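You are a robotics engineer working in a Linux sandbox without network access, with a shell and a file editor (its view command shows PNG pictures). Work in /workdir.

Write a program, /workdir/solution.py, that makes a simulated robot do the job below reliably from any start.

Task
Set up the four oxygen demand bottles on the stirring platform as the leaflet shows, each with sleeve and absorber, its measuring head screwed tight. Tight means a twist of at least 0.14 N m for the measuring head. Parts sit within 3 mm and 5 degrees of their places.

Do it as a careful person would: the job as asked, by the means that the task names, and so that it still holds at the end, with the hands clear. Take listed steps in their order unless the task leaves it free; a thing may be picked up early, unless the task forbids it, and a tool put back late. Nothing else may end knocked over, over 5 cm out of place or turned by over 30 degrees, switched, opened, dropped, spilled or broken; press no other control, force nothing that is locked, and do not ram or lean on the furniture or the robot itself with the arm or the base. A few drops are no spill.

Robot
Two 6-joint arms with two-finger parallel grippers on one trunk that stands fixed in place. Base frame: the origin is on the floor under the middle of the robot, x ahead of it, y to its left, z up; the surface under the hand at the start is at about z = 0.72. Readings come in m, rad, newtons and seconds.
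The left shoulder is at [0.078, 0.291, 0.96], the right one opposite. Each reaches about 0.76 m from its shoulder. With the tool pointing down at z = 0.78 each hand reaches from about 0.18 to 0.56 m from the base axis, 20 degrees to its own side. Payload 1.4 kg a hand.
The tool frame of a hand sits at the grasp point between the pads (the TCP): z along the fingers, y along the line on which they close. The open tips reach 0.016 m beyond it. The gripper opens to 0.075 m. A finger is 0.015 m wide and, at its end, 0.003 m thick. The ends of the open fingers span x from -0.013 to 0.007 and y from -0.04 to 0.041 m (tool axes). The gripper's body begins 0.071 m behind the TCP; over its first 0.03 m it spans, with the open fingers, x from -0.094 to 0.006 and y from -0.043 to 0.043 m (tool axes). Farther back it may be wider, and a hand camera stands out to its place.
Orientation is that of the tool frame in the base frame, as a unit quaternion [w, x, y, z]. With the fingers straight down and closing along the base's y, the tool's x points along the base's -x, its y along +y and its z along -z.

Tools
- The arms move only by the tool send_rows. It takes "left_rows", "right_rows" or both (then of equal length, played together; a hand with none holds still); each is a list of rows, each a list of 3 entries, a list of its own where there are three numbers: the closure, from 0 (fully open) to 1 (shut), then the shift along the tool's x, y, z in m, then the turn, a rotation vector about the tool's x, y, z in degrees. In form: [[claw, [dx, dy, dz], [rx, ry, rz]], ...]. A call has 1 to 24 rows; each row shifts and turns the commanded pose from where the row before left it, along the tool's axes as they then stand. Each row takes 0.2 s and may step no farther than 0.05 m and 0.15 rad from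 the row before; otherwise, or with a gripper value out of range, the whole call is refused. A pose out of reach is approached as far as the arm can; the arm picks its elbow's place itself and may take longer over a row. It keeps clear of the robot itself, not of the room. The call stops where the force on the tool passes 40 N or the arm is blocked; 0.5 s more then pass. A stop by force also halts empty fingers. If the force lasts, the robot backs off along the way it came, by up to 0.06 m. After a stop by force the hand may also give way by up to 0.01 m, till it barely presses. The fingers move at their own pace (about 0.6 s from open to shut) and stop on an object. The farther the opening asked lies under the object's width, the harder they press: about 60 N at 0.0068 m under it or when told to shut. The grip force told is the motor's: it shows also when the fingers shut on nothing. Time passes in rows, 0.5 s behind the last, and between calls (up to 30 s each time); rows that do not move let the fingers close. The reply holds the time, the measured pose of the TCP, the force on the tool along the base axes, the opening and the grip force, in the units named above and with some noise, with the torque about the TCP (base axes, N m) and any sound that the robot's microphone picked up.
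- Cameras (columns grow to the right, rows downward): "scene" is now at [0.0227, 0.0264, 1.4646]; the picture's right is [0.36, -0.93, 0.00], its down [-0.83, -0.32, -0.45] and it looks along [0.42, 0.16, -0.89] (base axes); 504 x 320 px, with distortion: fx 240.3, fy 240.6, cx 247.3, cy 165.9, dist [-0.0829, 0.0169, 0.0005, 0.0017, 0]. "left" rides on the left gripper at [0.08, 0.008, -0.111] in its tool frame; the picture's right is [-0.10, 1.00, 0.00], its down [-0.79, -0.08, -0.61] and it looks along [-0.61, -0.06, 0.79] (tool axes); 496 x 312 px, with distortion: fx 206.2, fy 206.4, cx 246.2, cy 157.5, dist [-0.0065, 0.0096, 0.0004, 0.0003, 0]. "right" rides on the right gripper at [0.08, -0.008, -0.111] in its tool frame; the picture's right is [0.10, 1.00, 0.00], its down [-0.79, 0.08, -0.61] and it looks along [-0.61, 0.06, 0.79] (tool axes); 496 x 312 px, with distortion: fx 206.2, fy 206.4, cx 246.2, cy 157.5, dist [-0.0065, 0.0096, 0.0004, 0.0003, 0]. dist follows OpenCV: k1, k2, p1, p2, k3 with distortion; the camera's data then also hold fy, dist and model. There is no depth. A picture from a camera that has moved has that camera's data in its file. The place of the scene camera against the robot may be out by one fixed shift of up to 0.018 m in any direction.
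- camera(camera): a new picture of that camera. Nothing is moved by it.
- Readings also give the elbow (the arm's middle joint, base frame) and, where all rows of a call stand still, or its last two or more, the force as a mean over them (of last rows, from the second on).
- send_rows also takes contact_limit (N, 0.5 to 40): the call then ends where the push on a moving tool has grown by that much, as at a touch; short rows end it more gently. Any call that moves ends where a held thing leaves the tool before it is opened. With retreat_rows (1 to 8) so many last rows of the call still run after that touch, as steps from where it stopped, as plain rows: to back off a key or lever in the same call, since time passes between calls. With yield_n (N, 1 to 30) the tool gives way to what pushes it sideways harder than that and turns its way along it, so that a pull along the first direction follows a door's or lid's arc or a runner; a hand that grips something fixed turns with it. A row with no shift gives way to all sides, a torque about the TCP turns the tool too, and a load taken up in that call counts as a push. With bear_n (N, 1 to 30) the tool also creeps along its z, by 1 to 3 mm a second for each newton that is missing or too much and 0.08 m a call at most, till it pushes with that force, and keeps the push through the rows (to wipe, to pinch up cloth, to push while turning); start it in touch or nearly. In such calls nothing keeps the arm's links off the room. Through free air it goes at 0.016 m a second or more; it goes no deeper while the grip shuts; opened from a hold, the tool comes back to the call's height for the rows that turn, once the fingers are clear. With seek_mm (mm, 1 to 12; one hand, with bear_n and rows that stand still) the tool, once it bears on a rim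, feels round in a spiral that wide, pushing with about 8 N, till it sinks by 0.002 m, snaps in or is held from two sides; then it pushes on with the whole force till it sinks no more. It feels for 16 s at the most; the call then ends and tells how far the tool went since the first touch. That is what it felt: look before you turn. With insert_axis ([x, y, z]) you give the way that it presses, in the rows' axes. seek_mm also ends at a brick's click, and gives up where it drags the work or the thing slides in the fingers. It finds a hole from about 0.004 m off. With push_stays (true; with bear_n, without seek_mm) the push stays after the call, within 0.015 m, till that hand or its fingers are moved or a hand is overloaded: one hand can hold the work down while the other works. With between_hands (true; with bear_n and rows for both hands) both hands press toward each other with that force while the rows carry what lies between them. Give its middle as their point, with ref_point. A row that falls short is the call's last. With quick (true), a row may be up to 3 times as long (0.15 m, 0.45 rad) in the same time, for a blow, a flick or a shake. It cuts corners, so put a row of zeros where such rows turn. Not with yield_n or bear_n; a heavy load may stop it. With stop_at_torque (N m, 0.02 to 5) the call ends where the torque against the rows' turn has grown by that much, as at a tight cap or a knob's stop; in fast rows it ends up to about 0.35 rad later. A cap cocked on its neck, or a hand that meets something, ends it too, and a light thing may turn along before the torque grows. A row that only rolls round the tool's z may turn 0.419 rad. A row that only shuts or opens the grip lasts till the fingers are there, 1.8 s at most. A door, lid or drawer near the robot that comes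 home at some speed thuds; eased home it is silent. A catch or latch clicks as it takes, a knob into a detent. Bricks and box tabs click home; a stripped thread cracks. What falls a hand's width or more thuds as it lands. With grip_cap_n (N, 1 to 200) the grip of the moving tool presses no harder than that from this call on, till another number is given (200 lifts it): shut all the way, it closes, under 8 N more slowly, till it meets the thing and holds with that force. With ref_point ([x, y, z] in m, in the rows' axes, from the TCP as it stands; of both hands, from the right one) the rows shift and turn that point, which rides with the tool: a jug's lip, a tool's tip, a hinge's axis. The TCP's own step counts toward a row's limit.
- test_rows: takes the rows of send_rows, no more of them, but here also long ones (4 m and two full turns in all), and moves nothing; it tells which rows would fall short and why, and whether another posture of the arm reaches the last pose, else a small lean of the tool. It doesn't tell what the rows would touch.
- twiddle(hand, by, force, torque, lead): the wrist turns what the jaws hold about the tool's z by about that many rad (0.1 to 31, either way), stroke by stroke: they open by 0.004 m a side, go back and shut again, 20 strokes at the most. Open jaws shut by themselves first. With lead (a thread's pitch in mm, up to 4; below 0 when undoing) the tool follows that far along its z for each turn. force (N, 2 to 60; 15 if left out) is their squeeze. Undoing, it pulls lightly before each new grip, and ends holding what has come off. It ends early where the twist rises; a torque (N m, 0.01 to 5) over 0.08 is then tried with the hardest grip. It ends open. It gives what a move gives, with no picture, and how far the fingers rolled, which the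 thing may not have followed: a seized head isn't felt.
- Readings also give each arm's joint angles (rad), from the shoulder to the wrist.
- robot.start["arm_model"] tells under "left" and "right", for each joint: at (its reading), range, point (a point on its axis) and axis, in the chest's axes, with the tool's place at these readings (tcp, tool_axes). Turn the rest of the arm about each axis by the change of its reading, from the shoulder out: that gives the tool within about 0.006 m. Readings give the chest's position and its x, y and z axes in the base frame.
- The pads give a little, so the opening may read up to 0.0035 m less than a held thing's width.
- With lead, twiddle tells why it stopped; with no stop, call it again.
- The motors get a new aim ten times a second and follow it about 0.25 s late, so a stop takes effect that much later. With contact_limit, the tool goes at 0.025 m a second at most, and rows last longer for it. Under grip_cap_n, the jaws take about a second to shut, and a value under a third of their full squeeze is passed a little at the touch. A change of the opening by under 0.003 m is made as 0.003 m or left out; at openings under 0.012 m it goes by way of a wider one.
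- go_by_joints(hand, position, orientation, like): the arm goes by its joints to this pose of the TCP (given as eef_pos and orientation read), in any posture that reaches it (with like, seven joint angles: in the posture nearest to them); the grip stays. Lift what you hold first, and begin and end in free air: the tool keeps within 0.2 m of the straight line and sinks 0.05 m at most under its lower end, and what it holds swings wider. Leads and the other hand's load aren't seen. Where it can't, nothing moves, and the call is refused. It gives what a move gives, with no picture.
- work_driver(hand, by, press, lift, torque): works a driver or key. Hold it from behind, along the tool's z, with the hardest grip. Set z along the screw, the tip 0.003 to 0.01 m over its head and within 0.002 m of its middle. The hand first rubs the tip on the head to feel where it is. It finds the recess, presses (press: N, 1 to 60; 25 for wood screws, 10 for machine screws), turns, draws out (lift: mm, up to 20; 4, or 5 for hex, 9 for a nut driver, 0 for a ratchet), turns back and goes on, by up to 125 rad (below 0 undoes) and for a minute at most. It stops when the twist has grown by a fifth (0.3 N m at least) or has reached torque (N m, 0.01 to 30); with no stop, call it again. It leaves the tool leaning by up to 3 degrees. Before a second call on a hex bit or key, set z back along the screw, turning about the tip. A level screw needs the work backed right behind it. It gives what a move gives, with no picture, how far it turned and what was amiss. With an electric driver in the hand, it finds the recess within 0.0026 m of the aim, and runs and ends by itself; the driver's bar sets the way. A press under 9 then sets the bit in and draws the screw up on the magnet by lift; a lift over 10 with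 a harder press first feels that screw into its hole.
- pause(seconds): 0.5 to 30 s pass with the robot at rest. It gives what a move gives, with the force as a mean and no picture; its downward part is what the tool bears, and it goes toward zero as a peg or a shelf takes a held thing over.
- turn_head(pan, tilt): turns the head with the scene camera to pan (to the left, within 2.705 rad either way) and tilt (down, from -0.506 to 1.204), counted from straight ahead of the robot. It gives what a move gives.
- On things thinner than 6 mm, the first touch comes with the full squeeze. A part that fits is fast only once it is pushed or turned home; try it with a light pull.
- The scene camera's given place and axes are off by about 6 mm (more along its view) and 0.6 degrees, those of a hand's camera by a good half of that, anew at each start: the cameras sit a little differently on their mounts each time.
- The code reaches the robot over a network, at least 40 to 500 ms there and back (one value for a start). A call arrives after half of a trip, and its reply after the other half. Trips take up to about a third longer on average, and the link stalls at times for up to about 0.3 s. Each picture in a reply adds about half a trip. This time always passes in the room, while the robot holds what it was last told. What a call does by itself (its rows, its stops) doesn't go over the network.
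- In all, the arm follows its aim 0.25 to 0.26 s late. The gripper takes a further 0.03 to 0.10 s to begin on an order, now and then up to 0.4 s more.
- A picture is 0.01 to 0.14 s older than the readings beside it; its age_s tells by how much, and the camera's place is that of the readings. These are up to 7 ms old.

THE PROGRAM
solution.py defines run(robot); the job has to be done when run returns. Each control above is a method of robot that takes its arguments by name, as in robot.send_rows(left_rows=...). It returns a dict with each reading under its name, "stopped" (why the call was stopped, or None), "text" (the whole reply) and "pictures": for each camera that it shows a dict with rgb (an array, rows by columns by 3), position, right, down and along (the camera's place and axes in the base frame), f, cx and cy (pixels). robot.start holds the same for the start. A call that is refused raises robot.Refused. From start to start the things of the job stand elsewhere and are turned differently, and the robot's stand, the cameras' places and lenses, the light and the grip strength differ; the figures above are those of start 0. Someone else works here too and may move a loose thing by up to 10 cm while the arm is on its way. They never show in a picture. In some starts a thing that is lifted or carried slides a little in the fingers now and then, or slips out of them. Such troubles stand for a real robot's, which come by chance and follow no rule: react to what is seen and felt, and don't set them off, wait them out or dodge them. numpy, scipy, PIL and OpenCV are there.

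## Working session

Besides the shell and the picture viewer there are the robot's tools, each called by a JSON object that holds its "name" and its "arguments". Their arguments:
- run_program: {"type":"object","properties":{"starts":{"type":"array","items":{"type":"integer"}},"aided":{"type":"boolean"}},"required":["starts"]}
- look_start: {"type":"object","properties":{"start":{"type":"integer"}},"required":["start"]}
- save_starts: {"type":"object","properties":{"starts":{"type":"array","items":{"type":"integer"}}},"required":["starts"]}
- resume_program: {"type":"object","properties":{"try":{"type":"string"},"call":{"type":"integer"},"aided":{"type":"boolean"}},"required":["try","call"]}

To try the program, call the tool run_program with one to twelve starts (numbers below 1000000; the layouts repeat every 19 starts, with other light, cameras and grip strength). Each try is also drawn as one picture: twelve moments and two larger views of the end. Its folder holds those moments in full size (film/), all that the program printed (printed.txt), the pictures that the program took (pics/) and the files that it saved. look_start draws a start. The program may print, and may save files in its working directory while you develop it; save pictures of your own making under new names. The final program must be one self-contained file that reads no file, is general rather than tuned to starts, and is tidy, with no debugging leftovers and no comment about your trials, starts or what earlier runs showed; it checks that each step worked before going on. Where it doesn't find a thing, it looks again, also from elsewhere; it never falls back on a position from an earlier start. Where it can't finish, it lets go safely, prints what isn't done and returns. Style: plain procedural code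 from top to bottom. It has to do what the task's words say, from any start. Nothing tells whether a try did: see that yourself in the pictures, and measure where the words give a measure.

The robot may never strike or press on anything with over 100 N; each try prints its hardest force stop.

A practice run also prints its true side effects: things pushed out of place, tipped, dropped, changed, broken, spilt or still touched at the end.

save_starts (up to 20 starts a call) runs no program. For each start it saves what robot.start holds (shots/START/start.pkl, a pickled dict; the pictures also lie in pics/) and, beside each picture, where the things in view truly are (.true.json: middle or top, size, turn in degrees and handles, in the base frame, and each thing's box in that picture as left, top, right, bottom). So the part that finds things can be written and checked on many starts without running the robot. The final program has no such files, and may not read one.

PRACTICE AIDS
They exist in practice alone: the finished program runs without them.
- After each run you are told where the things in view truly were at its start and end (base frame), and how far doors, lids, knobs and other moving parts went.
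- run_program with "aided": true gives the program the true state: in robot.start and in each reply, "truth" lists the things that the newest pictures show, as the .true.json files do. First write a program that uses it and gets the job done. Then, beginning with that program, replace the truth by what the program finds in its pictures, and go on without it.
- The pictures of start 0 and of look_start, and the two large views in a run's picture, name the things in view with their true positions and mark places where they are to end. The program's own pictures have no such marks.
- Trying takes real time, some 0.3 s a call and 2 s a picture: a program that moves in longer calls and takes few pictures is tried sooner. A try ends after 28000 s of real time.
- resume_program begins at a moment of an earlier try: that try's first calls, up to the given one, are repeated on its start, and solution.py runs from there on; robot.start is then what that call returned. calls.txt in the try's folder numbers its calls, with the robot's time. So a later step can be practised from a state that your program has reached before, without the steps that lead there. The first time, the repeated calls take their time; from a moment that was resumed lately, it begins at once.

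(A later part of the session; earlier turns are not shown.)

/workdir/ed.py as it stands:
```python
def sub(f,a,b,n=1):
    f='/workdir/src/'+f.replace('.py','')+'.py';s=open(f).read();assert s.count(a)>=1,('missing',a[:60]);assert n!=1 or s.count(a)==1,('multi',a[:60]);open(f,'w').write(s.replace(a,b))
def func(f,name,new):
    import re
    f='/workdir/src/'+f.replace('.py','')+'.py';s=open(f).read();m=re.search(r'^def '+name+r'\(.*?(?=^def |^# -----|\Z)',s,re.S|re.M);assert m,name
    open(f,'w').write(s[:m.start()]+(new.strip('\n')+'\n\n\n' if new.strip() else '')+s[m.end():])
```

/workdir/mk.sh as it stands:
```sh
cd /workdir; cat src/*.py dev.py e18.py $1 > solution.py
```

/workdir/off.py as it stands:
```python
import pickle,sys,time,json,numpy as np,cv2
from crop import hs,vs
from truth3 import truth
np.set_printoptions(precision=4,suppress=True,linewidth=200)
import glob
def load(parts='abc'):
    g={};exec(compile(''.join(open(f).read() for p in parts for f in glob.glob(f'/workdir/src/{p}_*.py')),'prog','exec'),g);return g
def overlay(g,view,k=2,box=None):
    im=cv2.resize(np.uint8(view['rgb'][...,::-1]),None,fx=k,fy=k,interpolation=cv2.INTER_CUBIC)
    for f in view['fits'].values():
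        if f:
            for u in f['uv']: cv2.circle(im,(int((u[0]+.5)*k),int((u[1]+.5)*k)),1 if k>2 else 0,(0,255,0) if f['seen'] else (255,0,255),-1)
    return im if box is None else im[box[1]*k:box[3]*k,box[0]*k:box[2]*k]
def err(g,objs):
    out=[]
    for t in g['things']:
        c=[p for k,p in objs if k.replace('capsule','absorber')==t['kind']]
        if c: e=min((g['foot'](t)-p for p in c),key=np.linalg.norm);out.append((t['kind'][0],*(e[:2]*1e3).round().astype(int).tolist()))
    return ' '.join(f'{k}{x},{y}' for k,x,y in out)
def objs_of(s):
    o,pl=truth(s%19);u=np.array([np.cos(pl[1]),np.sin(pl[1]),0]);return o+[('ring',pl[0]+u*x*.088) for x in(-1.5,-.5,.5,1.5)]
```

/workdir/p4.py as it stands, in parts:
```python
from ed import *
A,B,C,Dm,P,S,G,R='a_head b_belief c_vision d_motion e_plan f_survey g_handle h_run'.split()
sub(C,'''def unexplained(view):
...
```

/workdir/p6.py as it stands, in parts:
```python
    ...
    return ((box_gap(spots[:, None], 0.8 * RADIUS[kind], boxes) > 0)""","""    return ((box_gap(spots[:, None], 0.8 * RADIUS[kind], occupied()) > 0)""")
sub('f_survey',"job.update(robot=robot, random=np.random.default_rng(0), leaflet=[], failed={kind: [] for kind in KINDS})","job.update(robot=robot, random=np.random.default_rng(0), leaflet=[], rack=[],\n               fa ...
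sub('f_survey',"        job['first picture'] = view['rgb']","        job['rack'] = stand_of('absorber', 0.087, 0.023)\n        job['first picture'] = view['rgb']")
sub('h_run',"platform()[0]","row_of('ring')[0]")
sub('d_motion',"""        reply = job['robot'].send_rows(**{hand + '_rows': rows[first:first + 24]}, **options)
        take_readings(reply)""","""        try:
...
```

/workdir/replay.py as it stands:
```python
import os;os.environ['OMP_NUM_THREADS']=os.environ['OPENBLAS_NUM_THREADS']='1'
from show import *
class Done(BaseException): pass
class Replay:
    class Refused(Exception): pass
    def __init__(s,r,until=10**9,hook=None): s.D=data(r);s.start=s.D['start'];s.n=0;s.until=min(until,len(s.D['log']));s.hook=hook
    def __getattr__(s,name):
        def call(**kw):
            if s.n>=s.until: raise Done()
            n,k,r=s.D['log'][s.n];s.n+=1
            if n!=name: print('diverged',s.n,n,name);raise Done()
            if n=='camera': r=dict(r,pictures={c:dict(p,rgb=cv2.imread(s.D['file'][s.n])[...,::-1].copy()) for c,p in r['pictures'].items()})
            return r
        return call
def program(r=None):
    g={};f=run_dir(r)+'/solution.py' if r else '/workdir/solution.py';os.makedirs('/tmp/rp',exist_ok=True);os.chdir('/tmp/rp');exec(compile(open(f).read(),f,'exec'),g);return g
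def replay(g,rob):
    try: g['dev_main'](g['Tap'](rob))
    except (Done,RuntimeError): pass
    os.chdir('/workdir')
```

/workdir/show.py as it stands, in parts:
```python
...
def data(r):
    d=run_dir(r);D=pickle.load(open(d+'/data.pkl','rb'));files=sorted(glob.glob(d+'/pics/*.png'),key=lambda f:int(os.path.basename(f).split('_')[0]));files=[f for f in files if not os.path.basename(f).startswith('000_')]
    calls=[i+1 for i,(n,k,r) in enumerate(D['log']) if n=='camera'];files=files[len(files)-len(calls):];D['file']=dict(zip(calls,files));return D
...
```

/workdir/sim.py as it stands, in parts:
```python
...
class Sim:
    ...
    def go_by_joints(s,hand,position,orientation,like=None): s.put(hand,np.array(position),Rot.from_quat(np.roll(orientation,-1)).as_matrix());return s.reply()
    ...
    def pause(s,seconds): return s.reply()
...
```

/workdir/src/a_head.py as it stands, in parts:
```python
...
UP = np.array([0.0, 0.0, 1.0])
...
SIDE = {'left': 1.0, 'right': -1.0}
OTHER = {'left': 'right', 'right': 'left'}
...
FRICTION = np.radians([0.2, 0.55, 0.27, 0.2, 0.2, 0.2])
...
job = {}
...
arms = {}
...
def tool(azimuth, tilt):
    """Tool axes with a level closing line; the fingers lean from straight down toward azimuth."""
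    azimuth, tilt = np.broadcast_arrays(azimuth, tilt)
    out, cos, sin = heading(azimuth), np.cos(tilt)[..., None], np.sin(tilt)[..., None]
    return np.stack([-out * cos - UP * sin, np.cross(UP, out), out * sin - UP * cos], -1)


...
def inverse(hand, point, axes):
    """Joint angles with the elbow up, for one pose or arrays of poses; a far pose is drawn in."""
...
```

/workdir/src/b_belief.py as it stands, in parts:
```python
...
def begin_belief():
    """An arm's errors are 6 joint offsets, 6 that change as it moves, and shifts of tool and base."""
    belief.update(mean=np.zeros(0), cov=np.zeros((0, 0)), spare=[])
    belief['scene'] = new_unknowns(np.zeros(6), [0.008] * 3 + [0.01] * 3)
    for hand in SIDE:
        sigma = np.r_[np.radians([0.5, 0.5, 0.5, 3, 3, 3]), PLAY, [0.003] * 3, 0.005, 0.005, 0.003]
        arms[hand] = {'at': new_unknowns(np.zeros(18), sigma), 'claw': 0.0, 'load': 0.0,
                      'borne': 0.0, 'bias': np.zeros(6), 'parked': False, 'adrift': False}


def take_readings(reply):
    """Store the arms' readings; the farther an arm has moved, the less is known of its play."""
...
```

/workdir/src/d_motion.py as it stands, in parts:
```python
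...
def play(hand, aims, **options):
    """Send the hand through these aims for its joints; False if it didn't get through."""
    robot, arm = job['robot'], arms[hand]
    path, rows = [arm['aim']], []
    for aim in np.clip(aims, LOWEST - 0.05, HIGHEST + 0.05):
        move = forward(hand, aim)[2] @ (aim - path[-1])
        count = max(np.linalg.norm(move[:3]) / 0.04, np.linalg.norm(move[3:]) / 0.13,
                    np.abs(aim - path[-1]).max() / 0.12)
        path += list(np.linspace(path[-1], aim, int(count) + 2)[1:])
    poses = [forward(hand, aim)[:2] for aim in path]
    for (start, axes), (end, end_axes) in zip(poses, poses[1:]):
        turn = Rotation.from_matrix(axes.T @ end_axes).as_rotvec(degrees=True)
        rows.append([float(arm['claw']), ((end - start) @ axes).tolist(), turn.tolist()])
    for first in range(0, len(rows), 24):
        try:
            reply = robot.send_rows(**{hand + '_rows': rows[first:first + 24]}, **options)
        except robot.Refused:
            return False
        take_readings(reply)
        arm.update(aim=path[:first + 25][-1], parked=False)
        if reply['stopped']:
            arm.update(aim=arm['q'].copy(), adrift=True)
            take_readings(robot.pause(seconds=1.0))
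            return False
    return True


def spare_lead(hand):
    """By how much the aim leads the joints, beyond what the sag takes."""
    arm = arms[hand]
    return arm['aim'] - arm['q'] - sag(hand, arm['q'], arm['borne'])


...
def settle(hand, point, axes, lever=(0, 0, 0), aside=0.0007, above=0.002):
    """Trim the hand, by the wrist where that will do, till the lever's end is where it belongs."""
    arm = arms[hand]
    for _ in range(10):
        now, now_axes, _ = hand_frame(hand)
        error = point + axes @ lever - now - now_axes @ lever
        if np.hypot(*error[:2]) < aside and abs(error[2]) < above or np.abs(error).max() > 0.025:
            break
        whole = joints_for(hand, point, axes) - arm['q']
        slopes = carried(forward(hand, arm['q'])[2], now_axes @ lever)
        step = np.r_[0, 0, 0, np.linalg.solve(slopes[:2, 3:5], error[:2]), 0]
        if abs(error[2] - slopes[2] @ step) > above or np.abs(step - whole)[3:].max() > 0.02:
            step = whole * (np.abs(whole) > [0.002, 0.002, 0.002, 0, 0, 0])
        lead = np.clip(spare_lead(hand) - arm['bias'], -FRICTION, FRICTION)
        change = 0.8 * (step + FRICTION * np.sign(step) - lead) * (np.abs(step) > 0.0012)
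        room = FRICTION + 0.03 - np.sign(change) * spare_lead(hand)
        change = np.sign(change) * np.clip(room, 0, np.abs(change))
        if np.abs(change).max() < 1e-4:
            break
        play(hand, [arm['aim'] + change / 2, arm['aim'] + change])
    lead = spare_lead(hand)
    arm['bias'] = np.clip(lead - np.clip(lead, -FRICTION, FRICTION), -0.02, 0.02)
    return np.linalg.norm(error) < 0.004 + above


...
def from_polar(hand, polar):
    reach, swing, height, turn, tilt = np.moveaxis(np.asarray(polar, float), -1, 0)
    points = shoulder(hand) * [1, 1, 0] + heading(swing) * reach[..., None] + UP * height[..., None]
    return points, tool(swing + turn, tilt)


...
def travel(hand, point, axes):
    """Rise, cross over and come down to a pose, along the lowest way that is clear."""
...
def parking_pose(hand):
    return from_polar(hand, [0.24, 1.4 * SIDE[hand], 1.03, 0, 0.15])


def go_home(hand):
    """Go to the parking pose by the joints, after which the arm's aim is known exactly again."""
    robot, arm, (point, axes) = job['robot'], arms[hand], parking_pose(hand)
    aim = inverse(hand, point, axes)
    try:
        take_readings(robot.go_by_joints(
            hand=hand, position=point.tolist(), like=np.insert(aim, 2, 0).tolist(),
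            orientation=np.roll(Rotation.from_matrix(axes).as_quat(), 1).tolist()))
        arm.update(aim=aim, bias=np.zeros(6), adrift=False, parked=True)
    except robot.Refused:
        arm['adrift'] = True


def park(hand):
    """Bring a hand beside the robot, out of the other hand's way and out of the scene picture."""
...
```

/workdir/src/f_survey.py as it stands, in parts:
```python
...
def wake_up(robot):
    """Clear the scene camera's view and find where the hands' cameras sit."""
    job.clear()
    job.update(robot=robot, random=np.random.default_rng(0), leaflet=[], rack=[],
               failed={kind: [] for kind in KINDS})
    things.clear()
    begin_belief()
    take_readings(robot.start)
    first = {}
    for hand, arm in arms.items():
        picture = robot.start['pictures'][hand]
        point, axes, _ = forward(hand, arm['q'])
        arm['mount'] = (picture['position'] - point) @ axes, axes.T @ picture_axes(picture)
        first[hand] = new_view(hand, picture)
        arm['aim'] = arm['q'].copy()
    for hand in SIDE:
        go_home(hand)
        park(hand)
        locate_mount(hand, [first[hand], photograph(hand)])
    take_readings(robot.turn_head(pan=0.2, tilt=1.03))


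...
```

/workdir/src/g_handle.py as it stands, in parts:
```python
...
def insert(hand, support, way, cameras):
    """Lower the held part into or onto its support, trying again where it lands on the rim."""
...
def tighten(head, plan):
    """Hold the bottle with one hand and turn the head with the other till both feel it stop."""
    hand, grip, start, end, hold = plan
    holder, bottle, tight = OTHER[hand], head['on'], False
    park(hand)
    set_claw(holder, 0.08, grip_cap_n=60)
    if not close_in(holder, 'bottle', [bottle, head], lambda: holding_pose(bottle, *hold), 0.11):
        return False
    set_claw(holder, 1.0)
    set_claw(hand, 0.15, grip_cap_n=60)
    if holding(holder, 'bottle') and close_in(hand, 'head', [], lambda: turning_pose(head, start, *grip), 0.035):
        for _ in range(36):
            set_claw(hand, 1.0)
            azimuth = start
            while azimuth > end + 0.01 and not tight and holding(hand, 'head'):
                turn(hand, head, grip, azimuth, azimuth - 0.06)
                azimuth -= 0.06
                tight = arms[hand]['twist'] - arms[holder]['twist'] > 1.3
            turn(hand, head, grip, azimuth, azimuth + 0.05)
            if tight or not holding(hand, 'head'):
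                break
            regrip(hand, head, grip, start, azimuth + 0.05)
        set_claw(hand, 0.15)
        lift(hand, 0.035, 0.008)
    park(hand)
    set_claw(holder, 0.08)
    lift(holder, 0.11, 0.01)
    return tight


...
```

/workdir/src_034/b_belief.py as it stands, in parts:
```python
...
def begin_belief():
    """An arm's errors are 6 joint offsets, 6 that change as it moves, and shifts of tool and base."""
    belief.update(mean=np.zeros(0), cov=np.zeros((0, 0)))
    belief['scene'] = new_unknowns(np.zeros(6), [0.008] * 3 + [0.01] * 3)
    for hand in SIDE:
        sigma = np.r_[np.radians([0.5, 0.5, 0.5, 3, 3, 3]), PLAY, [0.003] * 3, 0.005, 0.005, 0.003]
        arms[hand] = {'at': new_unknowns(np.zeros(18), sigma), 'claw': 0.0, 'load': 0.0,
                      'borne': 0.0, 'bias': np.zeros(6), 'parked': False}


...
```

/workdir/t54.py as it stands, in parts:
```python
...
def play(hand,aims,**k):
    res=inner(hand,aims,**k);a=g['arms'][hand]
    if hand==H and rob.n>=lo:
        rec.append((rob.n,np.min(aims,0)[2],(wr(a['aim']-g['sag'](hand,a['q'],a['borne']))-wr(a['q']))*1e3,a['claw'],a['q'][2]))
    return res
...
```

```bash
cd /workdir; cat > e25.py <<'EOF'


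def dev_main(robot):
    wake_up(robot)
    for sync in (0, 1, 0, 1):
        travel('left', *from_polar('left', [0.4, 0.6, 1.0, 0, 0.3]))
        a = arms['left']
        play('left', [a['aim'] + [0.15, 0, 0, 0, 0, 0]])
        if sync:
            go_home('right')
        else:
            take_readings(robot.pause(seconds=1))
        out = []
        for _ in range(4):
            out.append((spare_lead('left') * 1e3).round(1)[:2].tolist())
            play('left', [a['aim'] + [0.01, 0, 0, 0, 0, 0]])
        print(sync, out)
        park('left'); go_home('left')
    # drift over many strokes in free air
    for rounded in (0, 1):
        go_home('right')
        p, ax = from_polar('right', [0.45, 0.3, 1.0, 0, 0.9])
        travel('right', p, ax)
        az = np.linspace(-0.4, 0.9, 18)
        res = []
        for k in range(24):
            for seq in (az, az[::-1]):
                play('right', inverse('right', p - UP * 0.03 * (seq is az), tool(seq, 0.9)))
            if k % 6 == 0 or k == 23:
                res.append((arms['right']['q'] * 1e3).round().astype(int).tolist())
        print('drift', res)
        park('right')
        break
EOF
sh mk.sh e25.py
```

```text
(no output)
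```

{"name": "run_program", "arguments": {"starts": [3], "aided": true}}

```text
start 3: the program ran to its end; ended at 280 s after 94 calls; force stops 0; side effects: none; picture: runs/042_start3/film.png
truly, at the start (base frame, m): stirring platform middle [0.521, 0.054, 0.741], turned -91.0 degrees; oxygen demand bottle middle [0.694, 0.385, 0.782], turned -129.0 degrees; rubber sleeve middle [0.363, 0.016, 0.743], turned -117.0 degrees; absorber capsule middle [0.4, -0.059, 0.752], turned -109.0 degrees; oxygen demand bottle middle [0.476, 0.333, 0.782], turned 84.0 degrees; rubber sleeve middle [0.545, 0.458, 0.743], turned -144.0 degrees; absorber capsule middle [0.386, -0.099, 0.752], turned -109.0 degrees; oxygen demand bottle middle [0.46, 0.432, 0.782], turned 119.0 degrees; rubber sleeve middle [0.422, 0.01, 0.743], turned 90.0 degrees; absorber capsule middle [0.372, -0.138, 0.752], turned -109.0 degrees; oxygen demand bottle middle [0.66, 0.127, 0.782], turned 75.0 degrees; rubber sleeve middle [0.298, -0.102, 0.743], turned 77.0 degrees; absorber capsule middle [0.359, -0.178, 0.752], turned -109.0 degrees; measuring head middle [0.396, -0.297, 0.747], turned 153.0 degrees; measuring head middle [0.542, -0.209, 0.747], turned 75.0 degrees; measuring head middle [0.716, -0.278, 0.747], turned 68.0 degrees
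truly, at the end (base frame, m): stirring platform middle [0.521, 0.054, 0.741], turned -91.0 degrees; oxygen demand bottle middle [0.694, 0.385, 0.782], turned -129.0 degrees; rubber sleeve middle [0.363, 0.016, 0.743], turned -117.0 degrees; absorber capsule middle [0.4, -0.059, 0.752], turned -109.0 degrees; oxygen demand bottle middle [0.476, 0.333, 0.782], turned 84.0 degrees; rubber sleeve middle [0.545, 0.458, 0.743], turned -144.0 degrees; absorber capsule middle [0.386, -0.099, 0.752], turned -109.0 degrees; oxygen demand bottle middle [0.46, 0.432, 0.782], turned 119.0 degrees; rubber sleeve middle [0.422, 0.01, 0.743], turned 90.0 degrees; absorber capsule middle [0.372, -0.138, 0.752], turned -109.0 degrees; oxygen demand bottle middle [0.66, 0.127, 0.782], turned 75.0 degrees; rubber sleeve middle [0.298, -0.102, 0.743], turned 77.0 degrees; absorber capsule middle [0.359, -0.178, 0.752], turned -109.0 degrees; measuring head middle [0.396, -0.297, 0.747], turned 153.0 degrees; measuring head middle [0.598, -0.383, 0.747], turned 13.0 degrees; measuring head middle [0.542, -0.209, 0.747], turned 75.0 degrees
0 [[-1.1, 3.7], [3.3, 3.6], [3.3, 2.9], [5.1, 2.5]]
1 [[7.8, -2.5], [10.3, -3.5], [8.5, -3.3], [8.2, -2.9]]
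0 [[11.4, 8.0], [10.7, 7.5], [8.2, 7.5], [7.3, 6.5]]
1 [[9.9, 12.6], [8.5, 12.2], [4.9, 12.5], [5.4, 11.0]]
drift [[469, 216, 1682, 559, 2206, 632], [474, 214, 1689, 550, 2208, 632], [475, 215, 1685, 554, 2210, 634], [476, 217, 1683, 553, 2211, 632], [476, 218, 1683, 556, 2211, 635]]
calls 94 cpu 1
```

```bash
cd /workdir; python3 - <<'EOF'
from replay import *
g=program();os.chdir('/workdir')
D=data('042')
for i,(n,k,r) in enumerate(D['log'][:48]):
    if n in('camera',): continue
    home=g['inverse']('left',*g['parking_pose']('left'))
    q=np.delete(r['left_joint angles'],2)
    print(i+1,n[:8],k.get('hand',''),round(r['time_s'],1),((q-home)*1e3).round().astype(int).tolist(), [l for l in r['text'].split('\n') if not any(l.startswith(k) for k in ['time_s', 'left', 'right', 'chest', 'head pan', 'taken', 'stops so'])])
EOF
```

```text
1 go_by_jo left 1.5 [5, 11, -6, -3, 10, -2] []
3 go_by_jo right 3.8 [4, 11, -6, -2, 10, -2] []
5 turn_hea  5.3 [4, 11, -6, -2, 10, -2] []
6 send_row  8.4 [807, 460, -403, -204, -2, 7] []
7 send_row  9.4 [951, 475, -424, -204, -2, 5] []
8 pause  11.1 [955, 475, -424, -204, -2, 5] []
9 send_row  12.0 [960, 475, -424, -204, -2, 5] []
10 send_row  12.8 [971, 477, -425, -204, -4, 3] []
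11 send_row  13.7 [978, 477, -425, -204, -2, 5] []
12 send_row  14.6 [988, 477, -425, -204, -4, 3] []
13 send_row  18.3 [-5, -12, 9, -5, 2, -5] []
14 go_by_jo left 19.1 [-1, -10, 9, -5, 2, -3] []
15 send_row  22.2 [798, 479, -443, -187, -9, -2] []
16 send_row  23.3 [946, 482, -445, -194, -7, 0] []
17 go_by_jo right 24.1 [946, 482, -443, -194, -7, 0] []
18 send_row  25.0 [953, 484, -443, -194, -7, 0] []
19 send_row  25.9 [965, 482, -441, -194, -7, 0] []
20 send_row  26.8 [976, 482, -429, -201, -7, 2] []
21 send_row  27.7 [988, 482, -429, -201, -4, 2] []
22 send_row  31.3 [0, 6, -13, 4, 2, -2] []
23 go_by_jo left 32.2 [0, 6, -8, 2, 2, 0] []
24 go_by_jo left 33.1 [0, 6, -8, 4, 2, 0] []
25 send_row  36.1 [805, 468, -422, -195, -5, 2] []
26 send_row  37.2 [943, 470, -425, -197, -7, -2] []
27 pause  38.9 [943, 472, -425, -197, -7, -2] []
28 send_row  39.8 [953, 472, -422, -201, -7, -3] []
29 send_row  40.6 [965, 472, -422, -201, -7, -5] []
30 send_row  41.5 [976, 472, -424, -201, -7, -3] []
31 send_row  42.4 [988, 474, -424, -201, -7, 0] []
32 send_row  46.1 [2, 9, -8, -5, 3, -2] []
33 go_by_jo left 46.9 [2, 8, -5, -5, 3, -2] []
34 send_row  50.0 [800, 463, -410, -202, -7, 2] []
35 send_row  51.1 [943, 467, -415, -202, -9, 0] []
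36 go_by_jo right 52.0 [944, 467, -415, -202, -9, 0] []
37 send_row  52.8 [955, 467, -415, -202, -9, 0] []
38 send_row  53.7 [969, 467, -415, -202, -2, 2] []
39 send_row  54.7 [978, 468, -417, -202, -5, 2] []
40 send_row  55.6 [988, 468, -417, -202, -5, 2] []
41 send_row  59.3 [7, -6, -1, 7, 3, 5] []
42 go_by_jo left 60.2 [5, -6, -1, 0, 3, 3] []
43 go_by_jo right 61.0 [5, -6, -1, 0, 3, 3] []
44 send_row  66.5 [4, -6, -1, 0, 3, 3] []
45 send_row  71.8 [4, -6, 0, 0, 3, 3] []
46 send_row  76.1 [4, -5, 0, 0, 3, 3] []
47 send_row  80.5 [4, -5, 0, 0, 3, 3] []
48 send_row  84.8 [4, -5, 0, 0, 3, 3] []
```

```bash
cd /workdir; cat > p7.py <<'EOF'
from ed import *
func('d_motion','go_home','''def go_home(hand):
    """Go to the parking pose by the joints, which also sets right what is known of the arm's aim."""
    robot, (point, axes) = job['robot'], parking_pose(hand)
    aim = inverse(hand, point, axes)
    try:
        take_readings(robot.go_by_joints(
            hand=hand, position=point.tolist(), like=np.insert(aim, 2, 0).tolist(),
            orientation=np.roll(Rotation.from_matrix(axes).as_quat(), 1).tolist()))
    except robot.Refused:
        return
    arms[hand].update(aim=aim, bias=np.zeros(6), parked=True)
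''')
func('d_motion','park','''def park(*hands):
    """Bring hands beside the robot, out of each other's way and out of the scene picture."""
    for hand in hands:
        if not arms[hand]['parked'] and travel(hand, *parking_pose(hand)):
            go_home(hand)
''')
sub('d_motion',"arm.update(aim=arm['q'].copy(), adrift=True)","arm['aim'] = arm['q'].copy()")
sub('b_belief',", 'parked': False, 'adrift': False}",", 'parked': False}")
sub('d_motion',"""    lead = spare_lead(hand)
    arm['bias'] = np.clip(lead - np.clip(lead, -FRICTION, FRICTION), -0.02, 0.02)
""","""    excess = spare_lead(hand) - np.clip(spare_lead(hand), -FRICTION, FRICTION)
    arm['bias'] = excess / max(1, np.abs(excess).max() / 0.02)
""")
sub('f_survey',"""    for hand in SIDE:
        park(hand)
    job['overview']""","""    park(*SIDE)
    job['overview']""")
sub('h_run',"""    for hand in SIDE:
        park(hand)
    print(""","""    park(*SIDE)
    print(""")
sub('g_handle',"""tight = OTHER[hand], head['on'], False
    park(hand)""","""tight = OTHER[hand], head['on'], False
    park(*SIDE)""")
EOF
python3 p7.py; sed -i "/^spy('go_home'/d; /^spy('park'/d" dev.py; grep -n "park" src/*.py | cut -c1-140; awk 'length>100 {print FILENAME": "FNR": "length}' src/*.py | wc -l;  awk 'length>110 {print FILENAME": "FNR": "length}' src/*.py
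```

```text
src/b_belief.py:31:                      'borne': 0.0, 'bias': np.zeros(6), 'parked': False}
src/d_motion.py:22:        arm.update(aim=path[:first + 25][-1], parked=False)
src/d_motion.py:182:def parking_pose(hand):
src/d_motion.py:187:    """Go to the parking pose by the joints, which also sets right what is known of the arm's aim."""
src/d_motion.py:188:    robot, (point, axes) = job['robot'], parking_pose(hand)
src/d_motion.py:196:    arms[hand].update(aim=aim, bias=np.zeros(6), parked=True)
src/d_motion.py:199:def park(*hands):
src/d_motion.py:202:        if not arms[hand]['parked'] and travel(hand, *parking_pose(hand)):
src/f_survey.py:31:        park(hand)
src/f_survey.py:38:    park(OTHER[hand])
src/f_survey.py:43:    park(hand)
src/f_survey.py:53:    park(*SIDE)
src/f_survey.py:60:    park(OTHER[hand])
src/g_handle.py:56:    park(OTHER[hand])
src/g_handle.py:201:    park(OTHER[hand])
src/g_handle.py:295:    park(OTHER[hand])
src/g_handle.py:321:    park(*SIDE)
src/g_handle.py:341:    park(hand)
src/h_run.py:48:    park(*SIDE)
52
src/c_vision.py: 418: 113
src/c_vision.py: 633: 115
src/e_plan.py: 230: 113
src/g_handle.py: 156: 126
src/g_handle.py: 327: 113
```

```bash
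cd /workdir; awk 'length>100 {print substr(FILENAME,5,1)":"FNR":"$0}' src/*.py; python3 -m pyflakes --version 2>&1 | head -1
```

```text
a:56:FIT = {kind: dict(zip(('on', 'clear', 'rim', 'let go', 'rest', 'aside'), values)) for kind, values in {
b:25:    """An arm's errors are 6 joint offsets, 6 that change as it moves, and shifts of tool and base."""
b:129:    return thing_frame(thing)[0] if thing['hand'] else thing['frame'] @ belief['mean'][thing['at'][:3]]
c:4:    left, _, right = np.linalg.svd(np.array([picture['right'], picture['down'], picture['along']]).T)
c:86:            'sleeve': ramp(red, 0.4, 0.75), 'bottle': ramp(red, 0.05, 0.22) * ramp(shade, -0.15, -0.5),
c:120:    """Refine the numbers x, which move a shape's pixels by their slopes, till these lie on edges."""
c:193:            rows += [[*(profile[i] + run[i] * (k + 0.5) / count), sign * np.arccos(cos), *facing[i], 0]
c:196:            angles = np.linspace(0, 2 * np.pi, max(12, int(2 * np.pi * r / spacing)), endpoint=False)
c:203:    rows += [[RADIUS[kind], z, angle, 1, 0, 2] for z in STRIPES.get(kind, []) for angle in (-0.6, 0, 0.6)
c:245:    points, tangents, normals = vectors[0] @ axes.T + place, vectors[1] @ axes.T, vectors[2] @ axes.T
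c:287:    """How much more the inside of an outline at these pixels has its kind's colour than the outside."""
c:294:    """How well an outline, put at each of several sets of pixels, lies on edges and on its colour."""
c:311:    merit = border_merit(view, dict(shape, normals=shape['normals'][some], stripe=shape['stripe'][some]),
c:330:    wide = spread + slopes[:, thing['at']] @ looseness(thing) @ slopes[:, thing['at']].T + 1e-10 * np.eye(6)
c:351:    fit['seen'] = fit['score'] > 0.62 and (surprise < 16 or fit['score'] > 0.7 and shape['share'] > 0.5)
c:408:    """A colour, spots (toward the eye, sideways, along) where a thing has it, and spots beside them."""
c:418:            front[::6] * 0.031 + UP * 0.007, front[1::2] * radius + UP * 0.036, front[2:5] * 0.005 - UP * 0.018])
c:551:    """Which spots held no part at the start, and are seen from the head to look as they did then."""
c:561:    """Whether an absorber looks darker toward its foot, where its stripes are, than toward its top."""
c:588:    """The score, foot and frame with which a thing over these spots, upright or fallen, fits best."""
c:591:    options = [(*best_foot(views, kind, spots, frame, merit), frame) for frame, merit in zip(frames, merits)
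c:619:    grid = np.meshgrid(np.arange(0.06, 0.45, 0.008), np.arange(-0.3, 0.3, 0.01), np.arange(-0.4, 0.41, 0.04))
c:633:    edge = np.linalg.norm(on_sheet(paper, rim - 0.007 * outward) - on_sheet(paper, rim + 0.007 * outward), axis=-1)
c:649:        return [[x, y, np.arctan2(axis[1], axis[0]), (half - radius / 2) * np.hypot(*axis[:2]), 0, radius,
c:651:    steps = [(0.028, 0.09), (0.022, 0.1), (0.016, 0.125)] if kind == 'bottle' else [(radius, 2 * half)]
c:656:    """Boxes for the platform and for the things that rest somewhere, but for those at some places."""
d:69:    steps = joints_for(hand, point - np.outer(drop * shares, UP), axes) - joints_for(hand, point, axes)
d:160:        wanted = np.minimum(wanted, gaps[end] - 0.002 + np.maximum(away - 0.01, 0) * [0.3, 0.3, 1.5])
d:187:    """Go to the parking pose by the joints, which also sets right what is known of the arm's aim."""
e:31:    return place + height[..., None] * axis - x[..., None] * axes[..., 0] - z[..., None] * axes[..., 2], axes
e:61:            unlike = ((SLANTS[:, None] - slant) / 0.2) ** 2 + ((azimuths - aligned(axis, azimuth)) / 0.3) ** 2
e:174:    polar[:, 3] = (bearing(from_polar(hand, polar)[0], spot) - polar[:, 1] + np.pi) % (2 * np.pi) - np.pi
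e:187:    free = ((box_gap(centres, radii, obstacles()) > 0.035) & (ball_gap(centres, radii, *other) > 0.05)
e:197:    """The hand's pose for gripping a head on its bottle at some height, short of the head's axis."""
e:204:    poses = turning_pose(head, bearing(shoulder(hand), foot(head)) + TURNS, TILTS[:, None], height, short)
e:212:        costs = turning_costs(hand, head, 0.038, 0.0)[0] + 0.2 * TURNS ** 2 + 0.3 * np.abs(TILTS[:, None])
e:217:            option = (1.2 * np.log(steps) - worst.min(), (hand, (TILTS[tilt], 0.038, 0.0), *azimuths))
e:230:    for hand, (short, steps, drawback) in itertools.product(SIDE, [(0.005, 3, 0), (0.011, 3, 1), (0.012, 2, 3)]):
e:232:        grid = np.meshgrid(bearing(shoulder(holder), place) + TURNS, np.radians([66, 70, 74, 78, 82]))
e:248:            option = (worst.min(), (hand, (TILTS[tilt], 0.048, short), *turns, (azimuths[i], tilts[i])))
f:11:    ('right', [(0.22, 0.3, 0.98, 0, 0.0), (0.34, -0.3, 0.98, 0.5, 0.2), (0.24, -0.7, 0.98, -0.3, 0.0)])]
g:18:    place[2] = place[2] + FIT[kind]['rest'] if support else resting_feet(kind, place, frame[:, 2])[2]
g:36:    """Bring the open fingers down to a pose, looking as they go; False if the marks given don't show."""
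g:58:    if not close_in(hand, kind, [part], lambda: grip_pose(kind, *foot_and_axis(part), azimuth, slant),
g:156:    return any(shows(view, thing) for hand in hands for view in close_up(hand, middle_of(thing), thing['kind'] == 'absorber'))
g:163:            and sample(view['free'], mouth)[0] > 0.99 and sample(view['maps']['sleeve'], mouth)[0] < 0.1)
g:167:    """Whether some camera shows a part upright in the middle of its support, at the right height."""
g:252:    return np.isfinite(carry['cost']) and carry_out(part, support if carry.get('direct') else None, carry)
g:261:    return follow(hand, joints_for(hand, points + np.outer(azimuths - start, UP * lead), axes), press)
g:265:    """Note that a head and its bottle may have shifted together, and that the head may have sunk."""
g:327:    if holding(holder, 'bottle') and close_in(hand, 'head', [], lambda: turning_pose(head, start, *grip), 0.035):
h:49:    print('Not done: ' + '; '.join(notes) if notes else 'Done: four bottles set up, with their heads tight.')
python3.13: No module named pyflakes
```

```bash
cd /workdir; sh mk.sh; timeout 500 python3 sim.py 3 | tail -2
```

```text
calls 948 cpu 61
4 4 4 0 {'thing': (0.012, 886), 'body': (0.027, 205), 'table': (0.022, 519), 'arm': (0.015, 883)} 1184
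```

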